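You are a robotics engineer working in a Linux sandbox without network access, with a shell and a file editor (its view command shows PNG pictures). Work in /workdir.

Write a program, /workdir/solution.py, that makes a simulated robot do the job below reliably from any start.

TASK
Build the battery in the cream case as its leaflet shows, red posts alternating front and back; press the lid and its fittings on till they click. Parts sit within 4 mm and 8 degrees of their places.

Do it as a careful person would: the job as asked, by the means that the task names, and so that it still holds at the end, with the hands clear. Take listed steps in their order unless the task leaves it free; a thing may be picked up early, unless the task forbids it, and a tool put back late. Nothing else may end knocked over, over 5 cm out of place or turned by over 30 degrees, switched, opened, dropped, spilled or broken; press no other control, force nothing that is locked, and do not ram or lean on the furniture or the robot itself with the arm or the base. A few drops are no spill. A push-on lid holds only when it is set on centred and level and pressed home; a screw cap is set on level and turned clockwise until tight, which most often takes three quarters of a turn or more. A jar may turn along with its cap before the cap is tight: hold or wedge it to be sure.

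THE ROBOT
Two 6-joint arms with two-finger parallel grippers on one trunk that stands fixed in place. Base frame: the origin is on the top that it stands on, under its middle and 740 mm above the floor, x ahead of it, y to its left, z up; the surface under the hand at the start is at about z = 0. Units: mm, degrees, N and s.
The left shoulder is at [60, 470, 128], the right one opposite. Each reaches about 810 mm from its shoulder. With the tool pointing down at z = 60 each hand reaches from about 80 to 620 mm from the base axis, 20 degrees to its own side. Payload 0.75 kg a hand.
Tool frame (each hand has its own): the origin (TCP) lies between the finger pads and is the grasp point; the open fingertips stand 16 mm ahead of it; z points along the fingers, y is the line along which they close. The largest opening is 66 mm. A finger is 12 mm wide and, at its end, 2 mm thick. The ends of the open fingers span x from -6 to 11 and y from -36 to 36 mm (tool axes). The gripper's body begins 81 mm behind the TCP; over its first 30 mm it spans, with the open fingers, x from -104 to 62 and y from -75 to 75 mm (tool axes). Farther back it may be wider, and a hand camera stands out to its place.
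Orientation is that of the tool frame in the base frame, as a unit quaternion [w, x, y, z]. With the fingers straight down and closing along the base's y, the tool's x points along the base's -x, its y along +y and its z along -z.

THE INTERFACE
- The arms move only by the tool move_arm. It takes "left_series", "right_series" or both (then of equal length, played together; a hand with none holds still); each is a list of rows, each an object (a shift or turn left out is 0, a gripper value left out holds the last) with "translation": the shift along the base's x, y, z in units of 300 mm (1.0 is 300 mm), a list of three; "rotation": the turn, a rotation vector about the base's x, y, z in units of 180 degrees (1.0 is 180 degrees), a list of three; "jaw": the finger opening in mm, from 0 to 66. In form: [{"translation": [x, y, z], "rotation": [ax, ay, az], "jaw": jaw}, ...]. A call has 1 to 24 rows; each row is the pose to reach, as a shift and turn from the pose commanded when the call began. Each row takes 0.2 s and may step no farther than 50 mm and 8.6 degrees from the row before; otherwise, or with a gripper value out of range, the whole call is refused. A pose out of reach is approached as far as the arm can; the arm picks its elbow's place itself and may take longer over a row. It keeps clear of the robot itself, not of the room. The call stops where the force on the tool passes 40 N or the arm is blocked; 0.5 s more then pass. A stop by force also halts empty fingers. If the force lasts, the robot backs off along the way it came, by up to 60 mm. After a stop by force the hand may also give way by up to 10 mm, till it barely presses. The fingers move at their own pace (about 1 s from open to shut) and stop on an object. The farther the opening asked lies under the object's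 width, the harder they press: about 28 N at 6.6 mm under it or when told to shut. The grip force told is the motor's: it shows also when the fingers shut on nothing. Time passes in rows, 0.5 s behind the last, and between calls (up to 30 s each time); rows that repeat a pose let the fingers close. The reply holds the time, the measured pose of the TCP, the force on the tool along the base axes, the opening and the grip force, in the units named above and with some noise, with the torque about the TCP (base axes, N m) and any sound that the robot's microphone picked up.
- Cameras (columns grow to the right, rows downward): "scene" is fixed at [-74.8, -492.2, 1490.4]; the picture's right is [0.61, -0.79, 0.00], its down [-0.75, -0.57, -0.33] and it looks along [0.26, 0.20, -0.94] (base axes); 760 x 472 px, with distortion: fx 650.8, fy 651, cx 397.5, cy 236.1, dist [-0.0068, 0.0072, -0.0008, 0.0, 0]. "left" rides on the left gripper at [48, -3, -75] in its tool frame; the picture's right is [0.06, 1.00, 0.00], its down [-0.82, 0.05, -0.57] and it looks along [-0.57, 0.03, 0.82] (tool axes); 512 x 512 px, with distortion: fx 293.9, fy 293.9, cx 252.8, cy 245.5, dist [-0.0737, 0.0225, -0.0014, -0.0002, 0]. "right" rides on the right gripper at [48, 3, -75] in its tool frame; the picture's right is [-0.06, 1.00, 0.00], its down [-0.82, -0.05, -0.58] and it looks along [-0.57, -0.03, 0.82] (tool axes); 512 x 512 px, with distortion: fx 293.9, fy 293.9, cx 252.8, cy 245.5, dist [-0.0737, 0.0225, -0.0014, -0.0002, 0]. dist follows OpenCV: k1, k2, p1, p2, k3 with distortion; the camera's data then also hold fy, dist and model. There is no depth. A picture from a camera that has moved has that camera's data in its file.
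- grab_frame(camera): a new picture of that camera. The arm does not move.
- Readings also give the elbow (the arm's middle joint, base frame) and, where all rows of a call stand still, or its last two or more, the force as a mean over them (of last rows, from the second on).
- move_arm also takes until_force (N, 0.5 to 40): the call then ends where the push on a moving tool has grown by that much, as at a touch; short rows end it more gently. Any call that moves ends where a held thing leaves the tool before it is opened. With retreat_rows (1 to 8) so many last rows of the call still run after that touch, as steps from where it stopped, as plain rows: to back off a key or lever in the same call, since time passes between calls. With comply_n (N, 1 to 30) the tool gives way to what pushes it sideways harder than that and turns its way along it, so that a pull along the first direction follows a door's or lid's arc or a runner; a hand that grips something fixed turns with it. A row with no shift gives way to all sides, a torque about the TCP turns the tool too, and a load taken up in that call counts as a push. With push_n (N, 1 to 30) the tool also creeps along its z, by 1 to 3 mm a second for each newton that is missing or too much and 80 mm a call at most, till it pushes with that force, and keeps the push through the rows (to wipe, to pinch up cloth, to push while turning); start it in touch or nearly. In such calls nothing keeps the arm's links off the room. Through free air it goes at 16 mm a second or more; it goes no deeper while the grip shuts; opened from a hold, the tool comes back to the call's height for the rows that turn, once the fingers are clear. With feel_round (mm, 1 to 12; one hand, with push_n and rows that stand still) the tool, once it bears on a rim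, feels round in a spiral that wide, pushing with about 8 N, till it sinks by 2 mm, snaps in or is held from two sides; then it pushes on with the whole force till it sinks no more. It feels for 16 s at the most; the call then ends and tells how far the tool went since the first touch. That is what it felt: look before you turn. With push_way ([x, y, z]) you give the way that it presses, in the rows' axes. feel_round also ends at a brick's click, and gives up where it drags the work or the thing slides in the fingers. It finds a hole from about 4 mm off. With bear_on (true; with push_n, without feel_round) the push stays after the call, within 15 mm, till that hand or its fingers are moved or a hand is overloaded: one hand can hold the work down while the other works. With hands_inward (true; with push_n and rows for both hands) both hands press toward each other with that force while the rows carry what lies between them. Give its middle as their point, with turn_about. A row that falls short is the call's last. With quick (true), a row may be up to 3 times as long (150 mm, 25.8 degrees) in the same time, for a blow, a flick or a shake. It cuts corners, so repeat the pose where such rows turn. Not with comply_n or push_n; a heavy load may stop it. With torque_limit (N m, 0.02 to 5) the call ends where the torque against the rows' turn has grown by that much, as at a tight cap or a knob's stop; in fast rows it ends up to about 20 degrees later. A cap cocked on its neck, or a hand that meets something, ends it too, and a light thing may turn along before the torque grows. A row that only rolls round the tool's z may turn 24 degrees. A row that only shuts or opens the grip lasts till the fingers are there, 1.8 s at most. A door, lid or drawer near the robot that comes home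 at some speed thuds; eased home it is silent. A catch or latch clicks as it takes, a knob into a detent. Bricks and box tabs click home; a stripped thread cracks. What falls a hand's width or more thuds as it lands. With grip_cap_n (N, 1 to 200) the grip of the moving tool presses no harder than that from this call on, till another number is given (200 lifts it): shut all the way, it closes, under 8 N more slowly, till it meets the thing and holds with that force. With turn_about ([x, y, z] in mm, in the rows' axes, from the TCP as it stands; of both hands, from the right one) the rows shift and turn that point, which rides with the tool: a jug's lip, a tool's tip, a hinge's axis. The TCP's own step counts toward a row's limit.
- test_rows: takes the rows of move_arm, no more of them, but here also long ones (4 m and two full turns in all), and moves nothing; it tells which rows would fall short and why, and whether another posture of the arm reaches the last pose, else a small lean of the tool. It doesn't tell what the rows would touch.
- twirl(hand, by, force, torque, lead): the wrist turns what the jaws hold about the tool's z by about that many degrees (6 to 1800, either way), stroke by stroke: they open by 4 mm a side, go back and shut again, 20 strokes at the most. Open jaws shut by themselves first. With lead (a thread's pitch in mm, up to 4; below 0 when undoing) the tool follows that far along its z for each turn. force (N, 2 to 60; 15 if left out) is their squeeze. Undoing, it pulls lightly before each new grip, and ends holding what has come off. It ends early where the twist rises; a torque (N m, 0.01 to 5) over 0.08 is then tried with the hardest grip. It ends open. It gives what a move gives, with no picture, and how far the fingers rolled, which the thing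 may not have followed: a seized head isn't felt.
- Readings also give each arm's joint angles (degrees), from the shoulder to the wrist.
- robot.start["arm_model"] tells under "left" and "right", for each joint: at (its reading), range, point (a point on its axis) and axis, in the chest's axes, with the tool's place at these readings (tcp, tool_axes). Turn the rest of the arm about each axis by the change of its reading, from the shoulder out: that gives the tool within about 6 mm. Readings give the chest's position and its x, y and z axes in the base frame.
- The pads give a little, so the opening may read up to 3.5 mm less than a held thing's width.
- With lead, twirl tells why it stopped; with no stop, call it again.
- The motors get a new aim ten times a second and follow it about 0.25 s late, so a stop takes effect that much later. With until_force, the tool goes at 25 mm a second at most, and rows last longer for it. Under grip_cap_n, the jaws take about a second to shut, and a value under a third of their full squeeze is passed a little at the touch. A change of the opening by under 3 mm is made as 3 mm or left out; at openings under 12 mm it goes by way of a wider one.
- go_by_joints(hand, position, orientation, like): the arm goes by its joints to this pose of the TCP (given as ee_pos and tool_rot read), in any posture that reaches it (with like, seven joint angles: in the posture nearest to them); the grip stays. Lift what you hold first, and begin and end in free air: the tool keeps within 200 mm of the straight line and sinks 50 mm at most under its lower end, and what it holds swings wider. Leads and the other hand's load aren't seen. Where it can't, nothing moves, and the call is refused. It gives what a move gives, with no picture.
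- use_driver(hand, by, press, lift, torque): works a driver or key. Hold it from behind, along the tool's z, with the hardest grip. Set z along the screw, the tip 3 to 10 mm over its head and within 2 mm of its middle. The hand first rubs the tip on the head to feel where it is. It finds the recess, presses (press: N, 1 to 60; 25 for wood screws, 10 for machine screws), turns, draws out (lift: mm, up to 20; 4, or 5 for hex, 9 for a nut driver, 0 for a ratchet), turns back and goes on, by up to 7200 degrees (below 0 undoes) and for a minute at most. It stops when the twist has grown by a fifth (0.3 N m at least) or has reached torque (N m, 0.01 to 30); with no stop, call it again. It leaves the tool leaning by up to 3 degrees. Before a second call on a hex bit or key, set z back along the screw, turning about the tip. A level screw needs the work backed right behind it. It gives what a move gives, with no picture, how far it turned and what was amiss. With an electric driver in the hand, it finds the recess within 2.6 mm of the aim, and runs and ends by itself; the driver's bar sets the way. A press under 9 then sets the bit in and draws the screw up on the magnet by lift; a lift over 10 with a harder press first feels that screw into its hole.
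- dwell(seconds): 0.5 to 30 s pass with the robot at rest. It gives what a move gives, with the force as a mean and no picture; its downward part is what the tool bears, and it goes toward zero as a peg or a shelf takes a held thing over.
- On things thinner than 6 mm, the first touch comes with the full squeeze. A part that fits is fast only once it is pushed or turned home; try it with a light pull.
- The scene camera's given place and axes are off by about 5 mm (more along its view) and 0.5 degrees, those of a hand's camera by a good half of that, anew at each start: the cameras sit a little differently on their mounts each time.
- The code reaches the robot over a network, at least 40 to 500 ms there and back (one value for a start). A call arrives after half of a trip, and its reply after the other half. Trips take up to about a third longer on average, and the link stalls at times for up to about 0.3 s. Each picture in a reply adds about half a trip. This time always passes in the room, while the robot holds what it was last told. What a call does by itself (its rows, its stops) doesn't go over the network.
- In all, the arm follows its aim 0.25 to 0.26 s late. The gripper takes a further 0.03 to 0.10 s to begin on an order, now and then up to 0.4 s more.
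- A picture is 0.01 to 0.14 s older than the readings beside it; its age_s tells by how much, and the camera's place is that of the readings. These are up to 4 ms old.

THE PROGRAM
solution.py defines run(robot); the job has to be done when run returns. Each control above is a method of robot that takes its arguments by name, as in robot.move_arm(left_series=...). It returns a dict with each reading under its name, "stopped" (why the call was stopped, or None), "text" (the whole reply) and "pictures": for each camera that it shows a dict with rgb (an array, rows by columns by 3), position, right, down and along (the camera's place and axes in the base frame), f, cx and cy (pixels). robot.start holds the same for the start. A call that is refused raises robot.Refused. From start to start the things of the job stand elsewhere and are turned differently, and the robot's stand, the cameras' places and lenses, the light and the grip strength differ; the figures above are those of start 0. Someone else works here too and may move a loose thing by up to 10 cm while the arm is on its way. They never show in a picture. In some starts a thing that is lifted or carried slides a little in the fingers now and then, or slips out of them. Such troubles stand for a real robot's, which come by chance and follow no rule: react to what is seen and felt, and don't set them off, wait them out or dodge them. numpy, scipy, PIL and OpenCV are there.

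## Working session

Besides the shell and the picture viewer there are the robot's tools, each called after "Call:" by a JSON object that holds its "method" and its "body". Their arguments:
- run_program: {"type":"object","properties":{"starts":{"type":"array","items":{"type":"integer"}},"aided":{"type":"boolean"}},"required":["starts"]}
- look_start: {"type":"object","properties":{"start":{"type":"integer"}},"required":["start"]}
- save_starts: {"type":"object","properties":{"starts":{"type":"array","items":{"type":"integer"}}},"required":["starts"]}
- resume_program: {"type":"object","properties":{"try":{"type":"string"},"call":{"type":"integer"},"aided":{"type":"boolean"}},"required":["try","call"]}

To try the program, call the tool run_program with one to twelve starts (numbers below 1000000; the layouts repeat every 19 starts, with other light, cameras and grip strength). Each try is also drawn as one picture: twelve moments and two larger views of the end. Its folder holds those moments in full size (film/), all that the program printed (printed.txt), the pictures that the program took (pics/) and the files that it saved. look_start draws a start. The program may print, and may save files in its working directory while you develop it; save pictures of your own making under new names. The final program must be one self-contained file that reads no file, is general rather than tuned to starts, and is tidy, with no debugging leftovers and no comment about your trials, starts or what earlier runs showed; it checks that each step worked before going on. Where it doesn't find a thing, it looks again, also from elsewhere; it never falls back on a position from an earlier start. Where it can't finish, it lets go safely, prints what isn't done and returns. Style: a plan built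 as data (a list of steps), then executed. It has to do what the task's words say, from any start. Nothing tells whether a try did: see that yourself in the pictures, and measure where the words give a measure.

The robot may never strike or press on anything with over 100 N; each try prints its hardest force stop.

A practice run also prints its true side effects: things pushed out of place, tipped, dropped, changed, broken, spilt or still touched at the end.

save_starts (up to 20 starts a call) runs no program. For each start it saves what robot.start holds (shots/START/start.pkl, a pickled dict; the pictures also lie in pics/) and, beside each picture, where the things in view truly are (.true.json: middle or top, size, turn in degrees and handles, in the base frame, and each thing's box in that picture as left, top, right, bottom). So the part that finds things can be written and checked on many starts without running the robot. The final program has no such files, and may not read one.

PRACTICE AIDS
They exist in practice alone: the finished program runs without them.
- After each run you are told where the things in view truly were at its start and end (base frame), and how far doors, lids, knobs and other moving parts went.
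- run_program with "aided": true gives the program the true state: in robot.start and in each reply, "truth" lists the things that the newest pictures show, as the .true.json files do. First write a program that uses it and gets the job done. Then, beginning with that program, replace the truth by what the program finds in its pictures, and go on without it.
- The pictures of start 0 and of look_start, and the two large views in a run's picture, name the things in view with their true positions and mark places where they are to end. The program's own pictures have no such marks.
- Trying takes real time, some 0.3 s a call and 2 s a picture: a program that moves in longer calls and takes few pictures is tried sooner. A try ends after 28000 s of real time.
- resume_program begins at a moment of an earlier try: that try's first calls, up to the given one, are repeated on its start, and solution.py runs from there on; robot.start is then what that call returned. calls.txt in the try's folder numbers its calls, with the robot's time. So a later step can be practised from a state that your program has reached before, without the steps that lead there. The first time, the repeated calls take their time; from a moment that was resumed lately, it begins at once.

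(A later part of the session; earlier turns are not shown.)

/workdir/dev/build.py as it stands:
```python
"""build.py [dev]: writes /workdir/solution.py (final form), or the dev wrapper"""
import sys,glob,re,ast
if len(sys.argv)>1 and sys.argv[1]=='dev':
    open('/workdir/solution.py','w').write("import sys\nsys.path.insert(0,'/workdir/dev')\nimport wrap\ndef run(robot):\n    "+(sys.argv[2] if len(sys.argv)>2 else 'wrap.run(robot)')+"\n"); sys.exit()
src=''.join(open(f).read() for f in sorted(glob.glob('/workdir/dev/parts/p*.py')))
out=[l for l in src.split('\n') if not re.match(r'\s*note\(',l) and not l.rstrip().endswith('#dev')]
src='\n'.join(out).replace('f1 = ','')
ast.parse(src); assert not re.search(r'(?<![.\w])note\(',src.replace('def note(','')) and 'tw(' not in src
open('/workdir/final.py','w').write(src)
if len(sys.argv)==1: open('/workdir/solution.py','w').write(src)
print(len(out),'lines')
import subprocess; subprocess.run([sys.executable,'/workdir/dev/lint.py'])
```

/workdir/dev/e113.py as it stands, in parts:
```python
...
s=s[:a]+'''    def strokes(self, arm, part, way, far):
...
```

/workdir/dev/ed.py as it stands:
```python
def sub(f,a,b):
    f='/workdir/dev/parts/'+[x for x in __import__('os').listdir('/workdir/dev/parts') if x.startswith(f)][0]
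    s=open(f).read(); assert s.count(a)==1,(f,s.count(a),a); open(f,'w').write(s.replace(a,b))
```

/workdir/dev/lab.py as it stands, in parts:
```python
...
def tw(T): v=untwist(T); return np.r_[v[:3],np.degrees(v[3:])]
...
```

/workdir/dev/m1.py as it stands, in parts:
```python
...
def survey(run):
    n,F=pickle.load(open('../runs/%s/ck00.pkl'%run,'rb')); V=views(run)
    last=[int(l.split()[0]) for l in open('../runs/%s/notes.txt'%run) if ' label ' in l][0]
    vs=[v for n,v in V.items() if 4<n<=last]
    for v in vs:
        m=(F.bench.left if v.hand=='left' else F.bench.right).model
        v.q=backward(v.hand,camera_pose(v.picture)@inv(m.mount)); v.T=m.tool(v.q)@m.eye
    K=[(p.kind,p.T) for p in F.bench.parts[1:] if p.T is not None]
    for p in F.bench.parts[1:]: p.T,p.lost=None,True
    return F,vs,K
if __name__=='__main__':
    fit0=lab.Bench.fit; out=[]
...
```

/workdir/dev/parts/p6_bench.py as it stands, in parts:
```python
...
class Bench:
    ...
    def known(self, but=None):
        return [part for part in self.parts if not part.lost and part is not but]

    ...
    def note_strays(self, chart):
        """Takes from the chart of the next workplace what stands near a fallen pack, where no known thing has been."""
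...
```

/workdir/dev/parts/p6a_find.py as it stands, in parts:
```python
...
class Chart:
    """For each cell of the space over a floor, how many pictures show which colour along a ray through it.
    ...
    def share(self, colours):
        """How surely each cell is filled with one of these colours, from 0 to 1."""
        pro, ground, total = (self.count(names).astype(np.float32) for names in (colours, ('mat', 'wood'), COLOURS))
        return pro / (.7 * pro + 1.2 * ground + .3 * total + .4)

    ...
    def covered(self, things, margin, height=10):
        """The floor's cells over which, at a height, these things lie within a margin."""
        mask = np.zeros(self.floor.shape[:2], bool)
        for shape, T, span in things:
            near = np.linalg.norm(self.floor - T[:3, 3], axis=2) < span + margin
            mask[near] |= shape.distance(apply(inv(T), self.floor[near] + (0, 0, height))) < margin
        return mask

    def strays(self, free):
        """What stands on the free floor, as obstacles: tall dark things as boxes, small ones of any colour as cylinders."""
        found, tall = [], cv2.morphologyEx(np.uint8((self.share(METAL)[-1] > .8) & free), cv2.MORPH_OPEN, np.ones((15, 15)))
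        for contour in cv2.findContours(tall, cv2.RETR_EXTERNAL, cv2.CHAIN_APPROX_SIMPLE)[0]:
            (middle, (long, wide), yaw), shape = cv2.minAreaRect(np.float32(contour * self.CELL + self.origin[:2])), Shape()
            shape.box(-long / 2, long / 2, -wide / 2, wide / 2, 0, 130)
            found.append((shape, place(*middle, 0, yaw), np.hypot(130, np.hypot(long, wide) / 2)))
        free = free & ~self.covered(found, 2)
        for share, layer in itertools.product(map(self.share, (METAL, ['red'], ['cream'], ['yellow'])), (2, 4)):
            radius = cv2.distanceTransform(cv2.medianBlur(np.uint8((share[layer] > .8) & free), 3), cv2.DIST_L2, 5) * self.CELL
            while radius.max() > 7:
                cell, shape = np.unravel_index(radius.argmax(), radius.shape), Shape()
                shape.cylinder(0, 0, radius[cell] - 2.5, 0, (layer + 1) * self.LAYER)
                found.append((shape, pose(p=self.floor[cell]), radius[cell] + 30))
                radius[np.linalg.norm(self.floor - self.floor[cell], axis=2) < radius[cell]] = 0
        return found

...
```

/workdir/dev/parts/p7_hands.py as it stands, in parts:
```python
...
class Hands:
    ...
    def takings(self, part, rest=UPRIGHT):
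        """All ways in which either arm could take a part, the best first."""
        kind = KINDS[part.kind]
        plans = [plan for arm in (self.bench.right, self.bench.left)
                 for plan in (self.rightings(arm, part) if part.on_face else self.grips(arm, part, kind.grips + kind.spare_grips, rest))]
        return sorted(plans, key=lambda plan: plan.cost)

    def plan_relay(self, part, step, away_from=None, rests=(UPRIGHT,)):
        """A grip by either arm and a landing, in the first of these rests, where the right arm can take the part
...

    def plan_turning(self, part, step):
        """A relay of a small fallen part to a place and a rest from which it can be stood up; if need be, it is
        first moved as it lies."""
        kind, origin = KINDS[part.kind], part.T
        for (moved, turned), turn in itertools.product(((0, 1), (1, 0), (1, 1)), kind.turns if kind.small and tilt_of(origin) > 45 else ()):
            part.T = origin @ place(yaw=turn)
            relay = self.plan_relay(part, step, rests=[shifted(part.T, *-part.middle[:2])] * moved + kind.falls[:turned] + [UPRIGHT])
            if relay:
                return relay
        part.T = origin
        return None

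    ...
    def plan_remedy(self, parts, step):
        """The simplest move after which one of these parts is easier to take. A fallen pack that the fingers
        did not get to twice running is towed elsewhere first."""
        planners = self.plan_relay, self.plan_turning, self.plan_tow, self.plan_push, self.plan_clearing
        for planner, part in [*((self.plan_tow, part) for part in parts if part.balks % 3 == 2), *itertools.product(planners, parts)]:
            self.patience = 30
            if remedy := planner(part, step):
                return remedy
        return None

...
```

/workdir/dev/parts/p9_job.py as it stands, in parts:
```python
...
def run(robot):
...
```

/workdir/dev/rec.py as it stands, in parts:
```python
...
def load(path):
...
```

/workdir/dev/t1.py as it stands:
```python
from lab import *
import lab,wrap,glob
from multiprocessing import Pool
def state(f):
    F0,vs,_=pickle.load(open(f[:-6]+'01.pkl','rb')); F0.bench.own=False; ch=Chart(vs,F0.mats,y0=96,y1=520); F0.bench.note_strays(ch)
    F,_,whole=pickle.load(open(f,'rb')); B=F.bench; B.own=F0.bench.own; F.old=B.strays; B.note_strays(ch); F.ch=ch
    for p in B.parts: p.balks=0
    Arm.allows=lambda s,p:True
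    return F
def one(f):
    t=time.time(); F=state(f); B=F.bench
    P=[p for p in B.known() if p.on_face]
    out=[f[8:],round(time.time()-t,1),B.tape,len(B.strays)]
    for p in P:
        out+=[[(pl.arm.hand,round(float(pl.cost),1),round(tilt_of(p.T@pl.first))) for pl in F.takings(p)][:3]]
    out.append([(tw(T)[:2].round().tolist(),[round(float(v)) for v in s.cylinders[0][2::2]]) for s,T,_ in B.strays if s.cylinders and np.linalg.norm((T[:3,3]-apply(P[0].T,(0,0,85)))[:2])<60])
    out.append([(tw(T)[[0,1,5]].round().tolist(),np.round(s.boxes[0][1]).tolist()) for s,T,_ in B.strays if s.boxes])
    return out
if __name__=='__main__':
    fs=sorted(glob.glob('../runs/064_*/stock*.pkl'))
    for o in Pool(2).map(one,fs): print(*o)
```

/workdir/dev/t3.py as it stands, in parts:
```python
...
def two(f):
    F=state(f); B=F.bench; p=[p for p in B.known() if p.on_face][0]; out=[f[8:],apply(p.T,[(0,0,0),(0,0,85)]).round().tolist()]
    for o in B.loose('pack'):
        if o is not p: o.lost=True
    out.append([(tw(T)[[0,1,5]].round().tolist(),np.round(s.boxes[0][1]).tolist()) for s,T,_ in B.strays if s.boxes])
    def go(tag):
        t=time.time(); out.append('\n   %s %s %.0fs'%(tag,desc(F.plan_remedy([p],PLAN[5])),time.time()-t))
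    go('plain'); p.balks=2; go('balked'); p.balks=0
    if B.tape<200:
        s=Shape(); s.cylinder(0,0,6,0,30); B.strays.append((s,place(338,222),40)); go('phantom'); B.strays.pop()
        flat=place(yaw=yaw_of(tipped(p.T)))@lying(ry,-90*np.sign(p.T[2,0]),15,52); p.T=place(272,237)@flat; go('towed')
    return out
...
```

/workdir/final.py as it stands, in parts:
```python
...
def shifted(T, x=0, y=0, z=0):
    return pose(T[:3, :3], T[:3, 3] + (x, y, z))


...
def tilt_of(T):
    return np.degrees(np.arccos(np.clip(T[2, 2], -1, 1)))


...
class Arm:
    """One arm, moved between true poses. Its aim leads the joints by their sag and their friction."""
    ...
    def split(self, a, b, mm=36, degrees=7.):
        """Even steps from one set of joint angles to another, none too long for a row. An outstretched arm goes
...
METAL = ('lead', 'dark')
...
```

```bash
cd /workdir/dev; cat > t2.py <<'EOF'
from ed import sub
sub('p6a',"cv2.morphologyEx(np.uint8((self.share(METAL)[-1] > .8) & free), cv2.MORPH_OPEN, np.ones((15, 15)))",
 "cv2.medianBlur(np.uint8((self.share(METAL)[-1] > .8) & free), 7)\n        tall = cv2.morphologyEx(tall, cv2.MORPH_OPEN, np.ones((15, 15)))")
sub('p7','''    def plan_turning(self, part, step):
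''','''    def plan_brushing(self, part, step):
        """A relay of a fallen pack in which the fingers may brush the things of the next workplace."""
        strays, self.bench.strays = self.bench.strays, [(shape, shifted(T, z=-10), span) for shape, T, span in self.bench.strays]
        relay, self.bench.strays = strays and part.on_face and self.plan_relay(part, step), strays
        return relay

    def plan_turning(self, part, step):
''')
sub('p7',"planners = self.plan_relay, self.plan_turning,","planners = self.plan_relay, self.plan_brushing, self.plan_turning,")
sub('p7',"did not get to twice running is towed elsewhere first.","did not get to four times running is towed elsewhere first.")
sub('p7',"part.balks % 3 == 2","part.balks % 5 == 4")
EOF
python3 t2.py; sed -i 's/p.balks=2/p.balks=4/' t3.py; time python3 t3.py; python3 t1.py | cut -c1-120
```

```text
064_start319/stock01.pkl [[304.0, 140.0, 18.0], [300.0, 223.0, 36.0]] [([291.0, 370.0, 90.0], [56.0, 39.0, 130.0])] 
   plain ('relay', 'left', 0.6, 170, array([-0. ,  1. , -0.2])) 2s 
   balked ('tow', 'left', 58, 170, [[93.0, 79.0, 13.0], [172.0, 109.0, 14.0]]) 8s 
   phantom ('relay', 'left', 0.4, 170, array([-0. ,  1. , -0.2])) 2s 
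   towed ('tow', 'left', 58, 150, [[193.0, 201.0, 13.0], [273.0, 230.0, 14.0]]) 7s
064_start334/stock01.pkl [[210.0, 237.0, 11.0], [223.0, 320.0, 23.0]] [([288.0, 438.0, 90.0], [38.0, 32.0, 130.0])] 
   plain ('relay', 'left', 1.1, 170, array([ 0.2,  1. , -0.2])) 2s 
   balked ('tow', 'left', 58, 172, [[233.0, 279.0, 13.0], [158.0, 320.0, 13.0]]) 4s
064_start338/stock01.pkl [[304.0, 140.0, 18.0], [300.0, 223.0, 36.0]] [([288.0, 373.0, 90.0], [61.0, 38.0, 130.0])] 
   plain ('relay', 'left', 1.0, 170, array([-0. ,  1. , -0.2])) 2s 
   balked ('tow', 'left', 58, 170, [[93.0, 79.0, 13.0], [172.0, 109.0, 14.0]]) 8s 
   phantom ('relay', 'left', 0.7, 170, array([-0. ,  1. , -0.2])) 2s 
   towed ('tow', 'left', 58, 150, [[203.0, 194.0, 13.0], [153.0, 263.0, 14.0]]) 8s
064_start353/stock01.pkl [[209.0, 237.0, 10.0], [222.0, 320.0, 24.0]] [([288.0, 435.0, 90.0], [35.0, 32.0, 130.0])] 
   plain ('relay', 'left', 0.8, 170, array([ 0.2,  1. , -0.2])) 2s 
   balked ('tow', 'left', 58, 171, [[232.0, 279.0, 13.0], [158.0, 320.0, 14.0]]) 5s
064_start357/stock01.pkl [[305.0, 140.0, 18.0], [301.0, 223.0, 37.0]] [([292.0, 374.0, 90.0], [62.0, 38.0, 130.0])] 
   plain ('relay', 'left', 0.9, 170, array([-0. ,  1. , -0.2])) 2s 
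   balked ('tow', 'left', 58, 164, [[191.0, 80.0, 13.0], [111.0, 108.0, 14.0]]) 9s 
   phantom ('relay', 'left', 1.9, 180, array([-0.,  1.,  0.])) 2s 
   towed ('tow', 'left', 58, 150, [[238.0, 194.0, 13.0], [188.0, 263.0, 14.0]]) 7s
064_start376/stock01.pkl [[306.0, 139.0, 19.0], [300.0, 222.0, 37.0]] [([290.0, 370.0, 90.0], [58.0, 38.0, 130.0])] 
   plain ('relay', 'left', 0.8, 170, array([-0. ,  1. , -0.2])) 2s 
   balked ('tow', 'left', 58, 164, [[192.0, 80.0, 13.0], [111.0, 107.0, 14.0]]) 9s 
   phantom ('relay', 'left', 2.0, 180, array([-0.,  1.,  0.])) 2s 
   towed ('tow', 'left', 58, 150, [[144.0, 193.0, 13.0], [190.0, 264.0, 14.0]]) 7s
064_start319/stock01.pkl 1.2 142.0 6 [('left', 0.6, 170), ('left', 0.9, 170), ('left', 0.9, 170)] [([350.0, 218.0], [9, 
064_start334/stock01.pkl 1.2 242.0 5 [('left', 1.1, 170), ('left', 1.3, 170), ('left', 1.3, 170)] [] [([288.0, 438.0, 90
064_start334/stock02.pkl 1.3 242.0 5 [('left', 1.1, 170), ('left', 1.3, 170), ('left', 1.3, 170)] [] [([288.0, 438.0, 90
064_start334/stock03.pkl 1.1 242.0 5 [('left', 1.1, 170), ('left', 1.3, 170), ('left', 1.3, 170)] [] [([288.0, 438.0, 90
064_start338/stock01.pkl 1.1 142.0 9 [('left', 1.0, 170), ('left', 1.2, 170), ('left', 1.2, 170)] [([348.0, 218.0], [8, 
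064_start338/stock02.pkl 1.1 142.0 9 [('left', 1.1, 170), ('left', 1.3, 170), ('left', 1.3, 170)] [([348.0, 218.0], [8, 
064_start338/stock03.pkl 1.1 142.0 9 [('left', 1.0, 170), ('left', 1.3, 170), ('left', 1.3, 170)] [([348.0, 218.0], [8, 
064_start353/stock01.pkl 1.2 242.0 5 [('left', 0.8, 170), ('left', 1.0, 170), ('left', 1.1, 170)] [] [([288.0, 435.0, 90
064_start353/stock02.pkl 1.2 242.0 5 [('left', 0.8, 170), ('left', 1.0, 170), ('left', 1.1, 170)] [] [([288.0, 435.0, 90
064_start353/stock03.pkl 1.2 242.0 5 [('left', 0.8, 170), ('left', 1.0, 170), ('left', 1.1, 170)] [] [([288.0, 435.0, 90
064_start357/stock01.pkl 1.1 142.0 6 [('left', 0.9, 170), ('left', 1.1, 170), ('left', 1.2, 170)] [([350.0, 216.0], [8, 
064_start357/stock02.pkl 1.1 142.0 6 [('left', 0.9, 170), ('left', 1.1, 170), ('left', 1.1, 170)] [([350.0, 216.0], [8, 
064_start357/stock03.pkl 1.1 142.0 6 [('left', 0.9, 170), ('left', 1.2, 170), ('left', 1.2, 170)] [([350.0, 216.0], [8, 
064_start376/stock01.pkl 1.2 142.0 8 [('left', 0.8, 170), ('left', 1.0, 170), ('left', 1.1, 170)] [([350.0, 218.0], [8, 
064_start376/stock02.pkl 1.1 142.0 8 [('left', 0.8, 170), ('left', 1.1, 170), ('left', 1.1, 170)] [([350.0, 218.0], [8, 
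064_start376/stock03.pkl 1.1 142.0 8 [('left', 0.9, 170), ('left', 1.1, 170), ('left', 1.2, 170)] [([350.0, 218.0], [8, 
real	0m51.214s
user	1m38.924s
sys	0m0.893s
```

```bash
cd /workdir/dev; cat > t4.py <<'EOF'
from m1 import *
import glob
from multiprocessing import Pool
def one(run):
    try:
        _,vs,K=survey(run)
    except Exception as e: return [run,'n/a',repr(e)[:40]]
    n,F=pickle.load(open('../runs/%s/ck00.pkl'%run,'rb')); B=F.bench; B.own=False; Arm.allows=lambda s,p:True
    B.left.haste=B.right.haste=1.
    ch=Chart(vs,F.mats,y0=96,y1=520); B.note_strays(ch)
    free = ~B.own & ~ch.covered(B.fixtures, 35, 60) & (ch.floor[..., 1] > B.tape + 12)
    S=ch.strays(free)
    out=[run,'L%d'%(int(run.split('start')[1])%19),B.tape,len(S),[tw(T)[[0,1,5]].round().tolist()+np.round(s.boxes[0][1][:2]).tolist() for s,T,_ in S if s.boxes]]
    for p in B.known():
        if p.on_face: out+=[[(pl.arm.hand,round(float(pl.cost),1),round(tilt_of(p.T@pl.first))) for pl in F.takings(p)][:2]]
    return out
if __name__=='__main__':
    runs=[r.split('/')[-1] for r in sorted(glob.glob('../runs/06[01]_*')+glob.glob('../runs/056_*'))]
    for o in Pool(2).imap(one,runs): print(*o,flush=True)
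EOF
time python3 t4.py
```

```text
056_start179 L8 240.0 20 [[290.0, 435.0, 90.0, 37.0, 32.0]]
056_start180 L9 254.0 19 [[279.0, 445.0, 90.0, 39.0, 33.0]]
056_start181 L10 240.0 22 [[288.0, 435.0, 90.0, 37.0, 32.0]]
056_start182 L11 246.0 18 [[287.0, 438.0, 90.0, 36.0, 31.0]] [('left', 0.9, 170), ('left', 1.2, 170)]
056_start183 L12 242.0 22 [[297.0, 423.0, 90.0, 23.0, 25.0]]
056_start184 L13 152.0 45 [[287.0, 377.0, 90.0, 59.0, 39.0]]
056_start185 L14 240.0 23 [[297.0, 429.0, 90.0, 33.0, 29.0]]
056_start186 L15 140.0 39 [[291.0, 368.0, 90.0, 56.0, 39.0]] [('left', 0.8, 170), ('left', 1.0, 170)]
056_start187 L16 192.0 96 [[251.0, 417.0, 0.0, 37.0, 61.0]]
056_start188 L17 142.0 47 [[289.0, 371.0, 90.0, 59.0, 39.0]]
060_start186 L15 140.0 38 [[291.0, 368.0, 90.0, 56.0, 39.0]] [('left', 0.9, 170), ('left', 1.1, 170)]
060_start189 L18 238.0 26 [[296.0, 420.0, 90.0, 24.0, 24.0]]
060_start190 L0 154.0 65 [[279.0, 380.0, 90.0, 60.0, 39.0]]
060_start191 L1 248.0 25 [[295.0, 425.0, 90.0, 23.0, 19.0]]
060_start192 L2 244.0 26 [[298.0, 425.0, 90.0, 21.0, 18.0]]
060_start193 L3 242.0 26 [[293.0, 426.0, 90.0, 28.0, 31.0]]
060_start205 L15 140.0 31 [[290.0, 372.0, 90.0, 60.0, 38.0]] [('left', 0.9, 170), ('left', 1.1, 170)]
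060_start212 L3 240.0 28 [[296.0, 422.0, 90.0, 24.0, 28.0]]
060_start224 L15 142.0 39 [[289.0, 374.0, 90.0, 60.0, 37.0]] [('left', 0.7, 170), ('left', 0.9, 170)]
060_start243 L15 144.0 36 [[290.0, 371.0, 90.0, 59.0, 38.0]] [('left', 0.8, 170), ('left', 1.0, 170)]
061_start191 L1 248.0 26 [[295.0, 425.0, 90.0, 23.0, 19.0]]
061_start194 L4 238.0 23 [[295.0, 426.0, 90.0, 32.0, 31.0]]
061_start195 L5 242.0 61 [[297.0, 422.0, 90.0, 24.0, 25.0]]
061_start196 L6 250.0 28 [[293.0, 426.0, 90.0, 20.0, 17.0]]
061_start197 L7 242.0 26 [[297.0, 427.0, 90.0, 27.0, 23.0]]
061_start198 L8 240.0 70 [[298.0, 427.0, 90.0, 29.0, 26.0]]
061_start199 L9 250.0 22 [[279.0, 444.0, 90.0, 38.0, 33.0]]
061_start200 L10 240.0 27 [[288.0, 429.0, 90.0, 31.0, 32.0]]
061_start201 L11 242.0 17 [[289.0, 440.0, 90.0, 40.0, 33.0]] [('left', 0.9, 170), ('left', 1.2, 170)]
061_start202 L12 242.0 24 [[292.0, 426.0, 90.0, 30.0, 30.0]]
real	0m37.927s
user	1m2.750s
sys	0m10.200s
```

```bash
cd /workdir/dev; python3 build.py; cp ../solution.py solution_065.py; rm -rf parts_v65; cp -r parts parts_v65; diff solution_062.py ../solution.py; awk 'length>145' ../solution.py | wc -l
```

```text
unused local plan_tow step
2466 lines
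981c981
<         self.tried = []
---
>         self.tried, self.balks = [], 0
1007c1007
<         self.tape, self.spots, self.strays = np.inf, np.zeros((0, 3)), []
---
>         self.tape, self.spots, self.strays, self.own = np.inf, np.zeros((0, 3)), [], False
1061,1065c1061,1067
<         """Takes from a chart the small things of the next workplace that stand near a fallen pack."""
<         fallen = [part.solid for part in self.known() if part.on_face]
<         own = np.any([chart.covered([part.solid for part in self.known()], 2, height) for height in (10, 22, 34, 46)], 0)
<         free = chart.covered(fallen, 110) & ~own & (chart.floor[..., 1] > self.tape + 12)
<         self.strays = chart.strays(free) if free.any() else []
---
>         """Takes from the chart of the next workplace what stands near a fallen pack, where no known thing has been."""
>         fallen = np.array([part.middle for part in self.known() if part.on_face and part.middle[1] > self.tape - 150])
>         for height in (10, 22, 34, 46):
>             self.own |= chart.covered([part.solid for part in self.known()], 2, height)
>         free = ~self.own & ~chart.covered(self.fixtures, 35, 60) & (chart.floor[..., 1] > self.tape + 12)
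>         self.strays = [(shape, T, span) for shape, T, span in (chart.strays(free) if fallen.size else ())
>                        if np.linalg.norm(fallen - T[:3, 3], axis=1).min() < span + 140]
1347,1348c1349,1356
<         """Small things of any colour that stand on the free floor, as obstacles."""
<         found = []
---
>         """What stands on the free floor, as obstacles: tall dark things as boxes, small ones of any colour as cylinders."""
>         found, tall = [], cv2.medianBlur(np.uint8((self.share(METAL)[-1] > .8) & free), 7)
>         tall = cv2.morphologyEx(tall, cv2.MORPH_OPEN, np.ones((15, 15)))
>         for contour in cv2.findContours(tall, cv2.RETR_EXTERNAL, cv2.CHAIN_APPROX_SIMPLE)[0]:
>             (middle, (long, wide), yaw), shape = cv2.minAreaRect(np.float32(contour * self.CELL + self.origin[:2])), Shape()
>             shape.box(-long / 2, long / 2, -wide / 2, wide / 2, 0, 130)
>             found.append((shape, place(*middle, 0, yaw), np.hypot(130, np.hypot(long, wide) / 2)))
>         free = free & ~self.covered(found, 2)
1682a1691,1696
>     def plan_brushing(self, part, step):
>         """A relay of a fallen pack in which the fingers may brush the things of the next workplace."""
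>         strays, self.bench.strays = self.bench.strays, [(shape, shifted(T, z=-10), span) for shape, T, span in self.bench.strays]
>         relay, self.bench.strays = strays and part.on_face and self.plan_relay(part, step), strays
>         return relay
> 
1724c1738,1739
<                     options.append((cost + after[0] + (len(poses) + cramped) / 4, plan, poses))
---
>                     abroad = [max(apply(T, (0, 0, 85))[1] + 30 - self.bench.tape, 0) for T in (origin, poses[-1])]
>                     options.append((cost + after[0] + (len(poses) + cramped + abroad[1] - abroad[0]) / 4, plan, poses))
1784,1785c1799,1802
<         """The simplest move after which one of these parts is easier to take."""
<         for planner, part in itertools.product((self.plan_relay, self.plan_turning, self.plan_tow, self.plan_push, self.plan_clearing), parts):
---
>         """The simplest move after which one of these parts is easier to take. A fallen pack that the fingers
>         did not get to four times running is towed elsewhere first."""
>         planners = self.plan_relay, self.plan_brushing, self.plan_turning, self.plan_tow, self.plan_push, self.plan_clearing
>         for planner, part in [*((self.plan_tow, part) for part in parts if part.balks % 5 == 4), *itertools.product(planners, parts)]:
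1794a1812
>         part.balks += 1
1810a1829
>         part.balks = 0
1951c1970
<         self.mats, self.rounds = {}, 0
---
>         self.mats, self.rounds, self.surveys = {}, 0, []
2137c2156,2157
<         bench.note_strays(chart)
---
>             self.surveys = (self.surveys + views)[:200]
>         bench.note_strays(Chart(self.surveys, self.mats, y0=96, y1=520))
0
```

Call:
{"method": "run_program", "body": {"starts": [319,395,372,320,321,322,323,324,325,326]}}

```text
start 319: the program ran to its end; ended at 1269 s after 918 calls; force stops 0; side effects: none; picture: runs/065_start319/film.png
truly, at the start (base frame, mm): empty battery case middle [289.0, -246.0, 46.0], turned -90.0 degrees; plate pack middle [265.0, 84.0, 60.0], turned -90.0 degrees; plate pack middle [477.0, -39.0, 52.0], turned -21.0 degrees; plate pack middle [557.0, 89.0, 52.0], turned 112.0 degrees; plate pack middle [129.0, -51.0, 52.0], turned -140.0 degrees; plate pack middle [371.0, 22.0, 60.0], turned -90.0 degrees; plate pack middle [304.0, 192.0, 29.0], turned -130.0 degrees; cell link middle [383.0, -472.0, 5.0], turned -91.0 degrees; cell link middle [195.0, -298.0, 5.0], turned 20.0 degrees; cell link middle [218.0, -416.0, 5.0], turned 75.0 degrees; cell link middle [164.0, -191.0, 5.0], turned 154.0 degrees; cell link middle [153.0, -602.0, 5.0], turned -150.0 degrees; terminal pillar middle [320.0, -101.0, 20.0], turned 21.0 degrees; terminal pillar middle [63.0, -313.0, 20.0], turned -134.0 degrees; blue battery lid middle [466.0, -262.0, 20.0], turned -89.0 degrees; yellow vent strip middle [471.0, -602.0, 10.0], turned 61.0 degrees
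truly, at the end (base frame, mm): empty battery case middle [290.0, -245.0, 46.0], turned -90.0 degrees; plate pack middle [289.0, -203.0, 57.0], turned 90.0 degrees; plate pack middle [291.0, -315.0, 57.0], turned 90.0 degrees; plate pack middle [289.0, -175.0, 57.0], turned -90.0 degrees; plate pack middle [290.0, -231.0, 57.0], turned -90.0 degrees; plate pack middle [290.0, -259.0, 57.0], turned 90.0 degrees; cell link middle [312.0, -189.0, 98.0], turned 90.0 degrees; cell link middle [313.0, -244.0, 98.0], turned -90.0 degrees; blue battery lid middle [290.0, -245.0, 108.0], turned -90.0 degrees; yellow vent strip middle [299.0, -203.0, 129.0], turned 90.0 degrees; yellow vent strip middle [299.0, -287.0, 129.0], turned -90.0 degrees; green charge eye middle [264.0, -259.0, 127.0], turned -49.0 degrees; red post cap middle [268.0, -175.0, 127.0], turned 132.0 degrees; black post cap middle [268.0, -315.0, 127.0], turned -123.0 degrees; refilled battery middle [298.0, 380.0, 58.0], turned -90.0 degrees; red terminal boot middle [343.0, 250.0, 15.0], turned -90.0 degrees
Setback with the link from cell 2 to 3: the link is not where it was.
The battery is built.

start 395: the program ran to its end; ended at 1431 s after 895 calls; force stops 0; side effects: none; picture: runs/065_start395/film.png
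truly, at the start (base frame, mm): empty battery case middle [289.0, -246.0, 46.0], turned -90.0 degrees; plate pack middle [265.0, 84.0, 60.0], turned -90.0 degrees; plate pack middle [477.0, -39.0, 52.0], turned -21.0 degrees; plate pack middle [557.0, 89.0, 52.0], turned 112.0 degrees; plate pack middle [129.0, -51.0, 52.0], turned -140.0 degrees; plate pack middle [371.0, 22.0, 60.0], turned -90.0 degrees; plate pack middle [304.0, 192.0, 29.0], turned -130.0 degrees; cell link middle [383.0, -472.0, 5.0], turned -91.0 degrees; cell link middle [195.0, -298.0, 5.0], turned 20.0 degrees; cell link middle [218.0, -416.0, 5.0], turned 75.0 degrees; cell link middle [164.0, -191.0, 5.0], turned 154.0 degrees; cell link middle [153.0, -602.0, 5.0], turned -150.0 degrees; terminal pillar middle [320.0, -101.0, 20.0], turned 21.0 degrees; terminal pillar middle [63.0, -313.0, 20.0], turned -134.0 degrees; blue battery lid middle [465.0, -263.0, 20.0], turned -89.0 degrees; yellow vent strip middle [471.0, -602.0, 10.0], turned 61.0 degrees
truly, at the end (base frame, mm): empty battery case middle [291.0, -245.0, 46.0], turned -90.0 degrees; plate pack middle [290.0, -202.0, 57.0], turned 90.0 degrees; plate pack middle [291.0, -315.0, 57.0], turned 90.0 degrees; plate pack middle [291.0, -175.0, 57.0], turned -90.0 degrees; plate pack middle [291.0, -230.0, 57.0], turned -90.0 degrees; plate pack middle [290.0, -258.0, 57.0], turned 90.0 degrees; cell link middle [313.0, -188.0, 98.0], turned 90.0 degrees; cell link middle [314.0, -243.0, 98.0], turned -90.0 degrees; blue battery lid middle [291.0, -245.0, 108.0], turned -90.0 degrees; yellow vent strip middle [300.0, -203.0, 129.0], turned 90.0 degrees; yellow vent strip middle [300.0, -287.0, 129.0], turned -90.0 degrees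; green charge eye middle [265.0, -258.0, 127.0], turned -51.0 degrees; red post cap middle [269.0, -175.0, 127.0], turned 132.0 degrees; black post cap middle [269.0, -315.0, 127.0], turned -124.0 degrees; refilled battery middle [298.0, 380.0, 58.0], turned -90.0 degrees; red terminal boot middle [343.0, 250.0, 15.0], turned -90.0 degrees
The battery is built.

start 372: the program ran to its end; ended at 1272 s after 1074 calls; force stops 0; side effects: none; picture: runs/065_start372/film.png
truly, at the start (base frame, mm): empty battery case middle [295.0, -135.0, 46.0], turned 112.0 degrees; plate pack middle [192.0, -53.0, 52.0], turned 4.0 degrees; plate pack middle [214.0, 287.0, 19.0], turned 81.0 degrees; plate pack middle [91.0, 47.0, 56.0], turned 108.0 degrees; plate pack middle [457.0, 24.0, 52.0], turned 107.0 degrees; plate pack middle [229.0, 128.0, 60.0], turned 91.0 degrees; plate pack middle [436.0, 140.0, 52.0], turned 41.0 degrees; cell link middle [416.0, -429.0, 5.0], turned -104.0 degrees; cell link middle [361.0, -363.0, 5.0], turned 179.0 degrees; cell link middle [284.0, -413.0, 5.0], turned 127.0 degrees; cell link middle [230.0, -406.0, 5.0], turned -91.0 degrees; cell link middle [532.0, -311.0, 5.0], turned 18.0 degrees; terminal pillar middle [346.0, -313.0, 20.0], turned -180.0 degrees; blue battery lid middle [440.0, -106.0, 20.0], turned -89.0 degrees; yellow vent strip middle [231.0, -321.0, 10.0], turned -42.0 degrees; yellow vent strip middle [148.0, -175.0, 10.0], turned -176.0 degrees
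truly, at the end (base frame, mm): empty battery case middle [295.0, -135.0, 46.0], turned 112.0 degrees; plate pack middle [269.0, -69.0, 57.0], turned -68.0 degrees; plate pack middle [279.0, -95.0, 57.0], turned 112.0 degrees; plate pack middle [290.0, -122.0, 57.0], turned -68.0 degrees; blue battery lid middle [295.0, -135.0, 108.0], turned 112.0 degrees; yellow vent strip middle [302.0, -177.0, 129.0], turned -69.0 degrees; yellow vent strip middle [271.0, -99.0, 129.0], turned -68.0 degrees; green charge eye middle [314.0, -112.0, 128.0], turned 42.0 degrees; red post cap middle [341.0, -192.0, 127.0], turned -2.0 degrees; black post cap middle [290.0, -62.0, 127.0], turned 87.0 degrees; refilled battery middle [298.0, 480.0, 58.0], turned -90.0 degrees; red terminal boot middle [343.0, 350.0, 15.0], turned -90.0 degrees; brass thumb nut middle [284.0, 350.0, 6.0], turned -90.0 degrees; black terminal boot middle [343.0, 294.0, 15.0], turned -90.0 degrees; brass thumb nut middle [284.0, 294.0, 6.0], turned -90.0 degrees; terminal spacer middle [234.0, 303.0, 5.0], turned -91.0 degrees
Setback with the pack in cell 6: the pack is not where it was.
The battery is built.

start 320: the program ran to its end; ended at 1223 s after 936 calls; force stops 0; side effects: none; picture: runs/065_start320/film.png
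truly, at the start (base frame, mm): empty battery case middle [267.0, -149.0, 46.0], turned -88.0 degrees; plate pack middle [202.0, 203.0, 56.0], turned 25.0 degrees; plate pack middle [133.0, 62.0, 56.0], turned 108.0 degrees; plate pack middle [121.0, -183.0, 52.0], turned 126.0 degrees; plate pack middle [46.0, 174.0, 52.0], turned 37.0 degrees; plate pack middle [45.0, -97.0, 52.0], turned -72.0 degrees; plate pack middle [518.0, 114.0, 52.0], turned 106.0 degrees; cell link middle [237.0, -480.0, 5.0], turned -13.0 degrees; cell link middle [538.0, -456.0, 5.0], turned 30.0 degrees; cell link middle [188.0, -346.0, 5.0], turned 15.0 degrees; cell link middle [85.0, -22.0, 5.0], turned -90.0 degrees; cell link middle [272.0, -303.0, 5.0], turned -82.0 degrees; terminal pillar middle [243.0, -542.0, 20.0], turned 115.0 degrees; terminal pillar middle [292.0, -416.0, 20.0], turned -115.0 degrees; blue battery lid middle [395.0, -218.0, 20.0], turned -104.0 degrees; yellow vent strip middle [369.0, -358.0, 10.0], turned -11.0 degrees
truly, at the end (base frame, mm): empty battery case middle [271.0, -147.0, 46.0], turned -86.0 degrees; plate pack middle [268.0, -105.0, 57.0], turned 94.0 degrees; plate pack middle [271.0, -133.0, 57.0], turned -86.0 degrees; cell link middle [292.0, -146.0, 98.0], turned -87.0 degrees; cell link middle [247.0, -120.0, 98.0], turned -86.0 degrees; cell link middle [290.0, -89.0, 98.0], turned 94.0 degrees; cell link middle [250.0, -174.0, 98.0], turned -86.0 degrees; blue battery lid middle [271.0, -147.0, 108.0], turned -87.0 degrees; yellow vent strip middle [282.0, -188.0, 129.0], turned -86.0 degrees; yellow vent strip middle [277.0, -104.0, 129.0], turned -86.0 degrees; green charge eye middle [245.0, -162.0, 128.0], turned -28.0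 degrees; red post cap middle [244.0, -78.0, 127.0], turned -17.0 degrees; black post cap middle [253.0, -218.0, 127.0], turned -79.0 degrees; refilled battery middle [248.0, 430.0, 58.0], turned -90.0 degrees; red terminal boot middle [293.0, 300.0, 15.0], turned -90.0 degrees; leaflet middle [532.0, 430.0, 133.0], turned -90.0 degrees
The battery is built.

start 321: the program ran to its end; ended at 1242 s after 896 calls; force stops 1, the hardest at 40 N; side effects: none; picture: runs/065_start321/film.png
truly, at the start (base frame, mm): empty battery case middle [309.0, -229.0, 46.0], turned -93.0 degrees; plate pack middle [132.0, 204.0, 52.0], turned 81.0 degrees; plate pack middle [137.0, -291.0, 52.0], turned 91.0 degrees; plate pack middle [61.0, -131.0, 52.0], turned 87.0 degrees; plate pack middle [413.0, 167.0, 52.0], turned 108.0 degrees; plate pack middle [489.0, 19.0, 52.0], turned 4.0 degrees; plate pack middle [445.0, -77.0, 52.0], turned 122.0 degrees; cell link middle [443.0, -385.0, 5.0], turned -25.0 degrees; cell link middle [345.0, -408.0, 5.0], turned -125.0 degrees; cell link middle [208.0, -338.0, 5.0], turned 73.0 degrees; cell link middle [216.0, -243.0, 5.0], turned -22.0 degrees; cell link middle [223.0, -104.0, 5.0], turned -28.0 degrees; terminal pillar middle [256.0, -376.0, 20.0], turned 158.0 degrees; terminal pillar middle [528.0, -463.0, 20.0], turned 57.0 degrees; blue battery lid middle [446.0, -213.0, 20.0], turned -90.0 degrees; yellow vent strip middle [367.0, -545.0, 10.0], turned 96.0 degrees
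truly, at the end (base frame, mm): empty battery case middle [307.0, -231.0, 46.0], turned -93.0 degrees; plate pack middle [305.0, -300.0, 57.0], turned 87.0 degrees; cell link middle [285.0, -257.0, 98.0], turned 88.0 degrees; blue battery lid middle [307.0, -231.0, 108.0], turned -93.0 degrees; yellow vent strip middle [314.0, -273.0, 129.0], turned -93.0 degrees; yellow vent strip middle [318.0, -189.0, 129.0], turned 88.0 degrees; green charge eye middle [281.0, -243.0, 127.0], turned -168.0 degrees; red post cap middle [289.0, -160.0, 127.0], turned -109.0 degrees; black post cap middle [282.0, -299.0, 127.0], turned -48.0 degrees; refilled battery middle [298.0, 380.0, 58.0], turned -90.0 degrees; red terminal boot middle [343.0, 250.0, 15.0], turned -90.0 degrees; long valve cover middle [398.0, 530.0, 7.0], turned -90.0 degrees; brass thumb nut middle [284.0, 250.0, 6.0], turned -90.0 degrees; terminal spacer middle [230.0, 250.0, 5.0], turned -90.0 degrees; leaflet middle [582.0, 380.0, 133.0], turned -90.0 degrees; black terminal boot middle [343.0, 194.0, 15.0], turned -90.0 degrees
The battery is built.

start 322: the program ran to its end; ended at 1186 s after 893 calls; force stops 0; side effects: none; picture: runs/065_start322/film.png
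truly, at the start (base frame, mm): empty battery case middle [312.0, -118.0, 46.0], turned -94.0 degrees; plate pack middle [124.0, -45.0, 52.0], turned 77.0 degrees; plate pack middle [349.0, 240.0, 52.0], turned -107.0 degrees; plate pack middle [146.0, 73.0, 52.0], turned -100.0 degrees; plate pack middle [451.0, 236.0, 52.0], turned 10.0 degrees; plate pack middle [167.0, 224.0, 52.0], turned 145.0 degrees; plate pack middle [469.0, 125.0, 52.0], turned -26.0 degrees; cell link middle [537.0, -396.0, 5.0], turned 32.0 degrees; cell link middle [42.0, -307.0, 5.0], turned -72.0 degrees; cell link middle [397.0, -416.0, 5.0], turned 22.0 degrees; cell link middle [309.0, -268.0, 5.0], turned 87.0 degrees; cell link middle [138.0, -116.0, 5.0], turned -46.0 degrees; terminal pillar middle [190.0, -265.0, 20.0], turned -156.0 degrees; terminal pillar middle [418.0, -347.0, 20.0], turned -179.0 degrees; blue battery lid middle [422.0, -92.0, 20.0], turned -89.0 degrees; yellow vent strip middle [419.0, -272.0, 10.0], turned 33.0 degrees
truly, at the end (base frame, mm): empty battery case middle [313.0, -116.0, 46.0], turned -94.0 degrees; plate pack middle [318.0, -46.0, 57.0], turned -94.0 degrees; plate pack middle [311.0, -131.0, 57.0], turned 86.0 degrees; plate pack middle [313.0, -102.0, 57.0], turned -94.0 degrees; plate pack middle [308.0, -186.0, 57.0], turned 86.0 degrees; plate pack middle [311.0, -157.0, 57.0], turned -94.0 degrees; plate pack middle [316.0, -75.0, 57.0], turned 86.0 degrees; cell link middle [292.0, -87.0, 98.0], turned -94.0 degrees; cell link middle [-19.0, -301.0, 5.0], turned -74.0 degrees; cell link middle [335.0, -118.0, 98.0], turned -94.0 degrees; cell link middle [338.0, -62.0, 98.0], turned 86.0 degrees; cell link middle [331.0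, -172.0, 98.0], turned -94.0 degrees; terminal pillar middle [190.0, -265.0, 20.0], turned -156.0 degrees; terminal pillar middle [418.0, -347.0, 20.0], turned -179.0 degrees; blue battery lid middle [422.0, -92.0, 20.0], turned -89.0 degrees; yellow vent strip middle [419.0, -272.0, 10.0], turned 33.0 degrees
Setback with the link from cell 1 to 2: the link is not where it was.
Setback with the link from cell 4 to 5: no link can be gripped where it lies.
Setback with the link from cell 4 to 5: the fingers shut to 0 mm on the link.
Setback with the link from cell 4 to 5: no link can be gripped where it lies.
Setback with the link from cell 4 to 5: no link can be gripped where it lies.
Stopped: no link can be gripped where it lies. Not done: link from cell 4 to 5, pillar on cell 1, pillar on cell 6, lid, charge eye, vent strip at the + end, vent strip at the - end, red cap, black cap.

start 323: the program ran to its end; ended at 1053 s after 858 calls; force stops 0; side effects: none; picture: runs/065_start323/film.png
truly, at the start (base frame, mm): empty battery case middle [275.0, -175.0, 46.0], turned 134.0 degrees; plate pack middle [135.0, 11.0, 52.0], turned 6.0 degrees; plate pack middle [123.0, -147.0, 52.0], turned -129.0 degrees; plate pack middle [478.0, 116.0, 52.0], turned -80.0 degrees; plate pack middle [389.0, 160.0, 52.0], turned 165.0 degrees; plate pack middle [187.0, 138.0, 52.0], turned 1.0 degrees; plate pack middle [480.0, -10.0, 52.0], turned -16.0 degrees; cell link middle [95.0, -219.0, 5.0], turned 26.0 degrees; cell link middle [418.0, -360.0, 5.0], turned -117.0 degrees; cell link middle [312.0, -440.0, 5.0], turned 144.0 degrees; cell link middle [221.0, -627.0, 5.0], turned -164.0 degrees; cell link middle [321.0, -567.0, 5.0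], turned -22.0 degrees; terminal pillar middle [529.0, -457.0, 20.0], turned 108.0 degrees; terminal pillar middle [239.0, -439.0, 20.0], turned 45.0 degrees; blue battery lid middle [436.0, -189.0, 20.0], turned -85.0 degrees; yellow vent strip middle [241.0, -344.0, 10.0], turned 80.0 degrees
truly, at the end (base frame, mm): empty battery case middle [275.0, -174.0, 46.0], turned 133.0 degrees; plate pack middle [285.0, -183.0, 57.0], turned 133.0 degrees; plate pack middle [323.0, -224.0, 57.0], turned 133.0 degrees; plate pack middle [228.0, -121.0, 57.0], turned -47.0 degrees; plate pack middle [266.0, -163.0, 57.0], turned -47.0 degrees; plate pack middle [246.0, -142.0, 57.0], turned 133.0 degrees; plate pack middle [303.0, -204.0, 57.0], turned -47.0 degrees; cell link middle [260.0, -188.0, 98.0], turned 133.0 degrees; cell link middle [297.0, -229.0, 98.0], turned 133.0 degrees; cell link middle [273.0, -137.0, 98.0], turned 133.0 degrees; cell link middle [221.0, -147.0, 98.0], turned 133.0 degrees; terminal pillar middle [244.0, -106.0, 113.0], turned -89.0 degrees; terminal pillar middle [339.0, -209.0, 113.0], turned -31.0 degrees; blue battery lid middle [275.0, -174.0, 108.0], turned 133.0 degrees; yellow vent strip middle [240.0, -149.0, 129.0], turned -47.0 degrees; yellow vent strip middle [298.0, -210.0, 129.0], turned 133.0 degrees
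The battery is built.

start 324: the program ran to its end; ended at 1326 s after 1062 calls; force stops 0; side effects: none; picture: runs/065_start324/film.png
truly, at the start (base frame, mm): empty battery case middle [303.0, -93.0, 46.0], turned -88.0 degrees; plate pack middle [269.0, 170.0, 60.0], turned -87.0 degrees; plate pack middle [477.0, 60.0, 52.0], turned 176.0 degrees; plate pack middle [131.0, -44.0, 52.0], turned -66.0 degrees; plate pack middle [194.0, 285.0, 52.0], turned 21.0 degrees; plate pack middle [98.0, 188.0, 52.0], turned -84.0 degrees; plate pack middle [66.0, 80.0, 52.0], turned -119.0 degrees; cell link middle [406.0, -257.0, 5.0], turned 60.0 degrees; cell link middle [539.0, -408.0, 5.0], turned 94.0 degrees; cell link middle [235.0, -404.0, 5.0], turned 83.0 degrees; cell link middle [338.0, -435.0, 5.0], turned 134.0 degrees; cell link middle [333.0, -356.0, 5.0], turned -28.0 degrees; terminal pillar middle [54.0, -198.0, 20.0], turned -62.0 degrees; terminal pillar middle [281.0, -514.0, 20.0], turned -72.0 degrees; blue battery lid middle [435.0, -103.0, 20.0], turned -82.0 degrees; yellow vent strip middle [20.0, -282.0, 10.0], turned -38.0 degrees
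truly, at the end (base frame, mm): empty battery case middle [304.0, -92.0, 46.0], turned -87.0 degrees; blue battery lid middle [304.0, -92.0, 108.0], turned -88.0 degrees; yellow vent strip middle [311.0, -49.0, 129.0], turned 92.0 degrees; yellow vent strip middle [314.0, -133.0, 129.0], turned -88.0 degrees; green charge eye middle [278.0, -107.0, 127.0], turned -40.0 degrees; red post cap middle [279.0, -23.0, 127.0], turned 135.0 degrees; black post cap middle [284.0, -163.0, 127.0], turned -150.0 degrees; refilled battery middle [298.0, 480.0, 58.0], turned -90.0 degrees; red terminal boot middle [343.0, 350.0, 15.0], turned -90.0 degrees; brass thumb nut middle [284.0, 350.0, 6.0], turned -90.0 degrees; black terminal boot middle [343.0, 294.0, 15.0], turned -90.0 degrees; terminal spacer middle [230.0, 350.0, 5.0], turned -90.0 degrees; brass thumb nut middle [284.0, 294.0, 6.0], turned -90.0 degrees; white vent filter middle [403.0, 322.0, 9.0], turned -90.0 degrees; terminal spacer middle [230.0, 294.0, 5.0], turned -90.0 degrees; leaflet middle [582.0, 480.0, 133.0], turned -90.0 degrees
Setback with the pack in cell 6: the pack slipped out of the fingers.
Setback with the pillar on cell 6: the pillar slipped out of the fingers.
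Setback with the pillar on cell 6: no free way for the right arm.
Setback with the pillar on cell 6: no free way for the right arm.
Setback with the pillar on cell 6: no free way for the right arm.
Setback with the pillar on cell 6: no free way for the right arm.
Setback with the pillar on cell 6: no free way for the right arm.
Setback with the pillar on cell 6: no free way for the right arm.
Setback with the pillar on cell 6: no free way for the right arm.
The battery is built.

start 325: the program ran to its end; ended at 1416 s after 918 calls; force stops 0; side effects: none; picture: runs/065_start325/film.png
truly, at the start (base frame, mm): empty battery case middle [274.0, -79.0, 46.0], turned 137.0 degrees; plate pack middle [132.0, 77.0, 52.0], turned 140.0 degrees; plate pack middle [272.0, 255.0, 52.0], turned 140.0 degrees; plate pack middle [54.0, 158.0, 52.0], turned -177.0 degrees; plate pack middle [467.0, 61.0, 52.0], turned -29.0 degrees; plate pack middle [481.0, 201.0, 52.0], turned 144.0 degrees; plate pack middle [371.0, 60.0, 60.0], turned -90.0 degrees; cell link middle [372.0, -487.0, 5.0], turned -91.0 degrees; cell link middle [298.0, -352.0, 5.0], turned 45.0 degrees; cell link middle [466.0, -336.0, 5.0], turned 139.0 degrees; cell link middle [367.0, -302.0, 5.0], turned -3.0 degrees; cell link middle [169.0, -278.0, 5.0], turned -91.0 degrees; terminal pillar middle [253.0, -292.0, 20.0], turned -137.0 degrees; terminal pillar middle [369.0, -248.0, 20.0], turned 94.0 degrees; blue battery lid middle [445.0, -119.0, 20.0], turned -90.0 degrees; yellow vent strip middle [303.0, -226.0, 10.0], turned -172.0 degrees
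truly, at the end (base frame, mm): empty battery case middle [276.0, -75.0, 46.0], turned 136.0 degrees; plate pack middle [267.0, -65.0, 57.0], turned -44.0 degrees; plate pack middle [246.0, -45.0, 57.0], turned 137.0 degrees; plate pack middle [307.0, -103.0, 57.0], turned -44.0 degrees; plate pack middle [227.0, -26.0, 57.0], turned -44.0 degrees; plate pack middle [287.0, -84.0, 57.0], turned 136.0 degrees; cell link middle [262.0, -89.0, 98.0], turned 136.0 degrees; cell link middle [302.0, -128.0, 98.0], turned -44.0 degrees; terminal pillar middle [344.0, -107.0, 113.0], turned 60.0 degrees; blue battery lid middle [276.0, -75.0, 108.0], turned 136.0 degrees; yellow vent strip middle [240.0, -52.0, 129.0], turned -44.0 degrees; yellow vent strip middle [301.0, -110.0, 129.0], turned 136.0 degrees; green charge eye middle [284.0, -46.0, 127.0], turned -110.0 degrees; red post cap middle [342.0, -107.0, 127.0], turned -134.0 degrees; black post cap middle [241.0, -10.0, 127.0], turned 138.0 degrees; refilled battery middle [298.0, 480.0, 58.0], turned -90.0 degrees
The battery is built.

start 326: the program ran to its end; ended at 962 s after 765 calls; force stops 0; side effects: none; picture: runs/065_start326/film.png
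truly, at the start (base frame, mm): empty battery case middle [275.0, -93.0, 46.0], turned -93.0 degrees; plate pack middle [432.0, 69.0, 52.0], turned 17.0 degrees; plate pack middle [430.0, 235.0, 52.0], turned -12.0 degrees; plate pack middle [184.0, -23.0, 52.0], turned 164.0 degrees; plate pack middle [547.0, 139.0, 52.0], turned 82.0 degrees; plate pack middle [326.0, 130.0, 60.0], turned -89.0 degrees; plate pack middle [360.0, -49.0, 52.0], turned 179.0 degrees; cell link middle [64.0, -68.0, 5.0], turned -59.0 degrees; cell link middle [316.0, -238.0, 5.0], turned 172.0 degrees; cell link middle [130.0, -254.0, 5.0], turned -152.0 degrees; cell link middle [75.0, -341.0, 5.0], turned -97.0 degrees; cell link middle [352.0, -297.0, 5.0], turned -95.0 degrees; terminal pillar middle [358.0, -501.0, 20.0], turned 63.0 degrees; terminal pillar middle [251.0, -357.0, 20.0], turned 167.0 degrees; blue battery lid middle [433.0, -110.0, 20.0], turned -90.0 degrees; yellow vent strip middle [464.0, -412.0, 10.0], turned -28.0 degrees
truly, at the end (base frame, mm): empty battery case middle [275.0, -90.0, 46.0], turned -93.0 degrees; plate pack middle [272.0, -159.0, 57.0], turned 87.0 degrees; plate pack middle [279.0, -20.0, 57.0], turned -93.0 degrees; plate pack middle [275.0, -104.0, 57.0], turned 87.0 degrees; plate pack middle [277.0, -48.0, 57.0], turned 86.0 degrees; plate pack middle [276.0, -75.0, 57.0], turned -93.0 degrees; cell link middle [255.0, -60.0, 98.0], turned -94.0 degrees; terminal pillar middle [249.0, -158.0, 113.0], turned -150.0 degrees; terminal pillar middle [257.0, -19.0, 113.0], turned 13.0 degrees; blue battery lid middle [275.0, -90.0, 108.0], turned -93.0 degrees; yellow vent strip middle [464.0, -412.0, 10.0], turned -28.0 degrees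; yellow vent strip middle [355.0, -170.0, 10.0], turned -92.0 degrees; green charge eye middle [202.0, -463.0, 9.0], turned -11.0 degrees; red post cap middle [125.0, -156.0, 12.0], turned 85.0 degrees; black post cap middle [255.0, -298.0, 12.0], turned 17.0 degrees; refilled battery middle [298.0, 480.0, 58.0], turned -90.0 degrees
Setback with the charge eye: the eye is not where it was.
Setback with the charge eye: no free way for the right arm.
Setback with the charge eye: no free way for the right arm.
Setback with the charge eye: no free way for the right arm.
Setback with the charge eye: no free way for the right arm.
Setback with the charge eye: no free way for the right arm.
Setback with the charge eye: no free way for the right arm.
Setback with the charge eye: no free way for the right arm.
Setback with the charge eye: no free way for the right arm.
Setback with the charge eye: no free way for the right arm.
Setback with the charge eye: no free way for the right arm.
Setback with the charge eye: no free way for the right arm.
Stopped: no free way for the right arm. Not done: charge eye, vent strip at the + end, vent strip at the - end, red cap, black cap.
```

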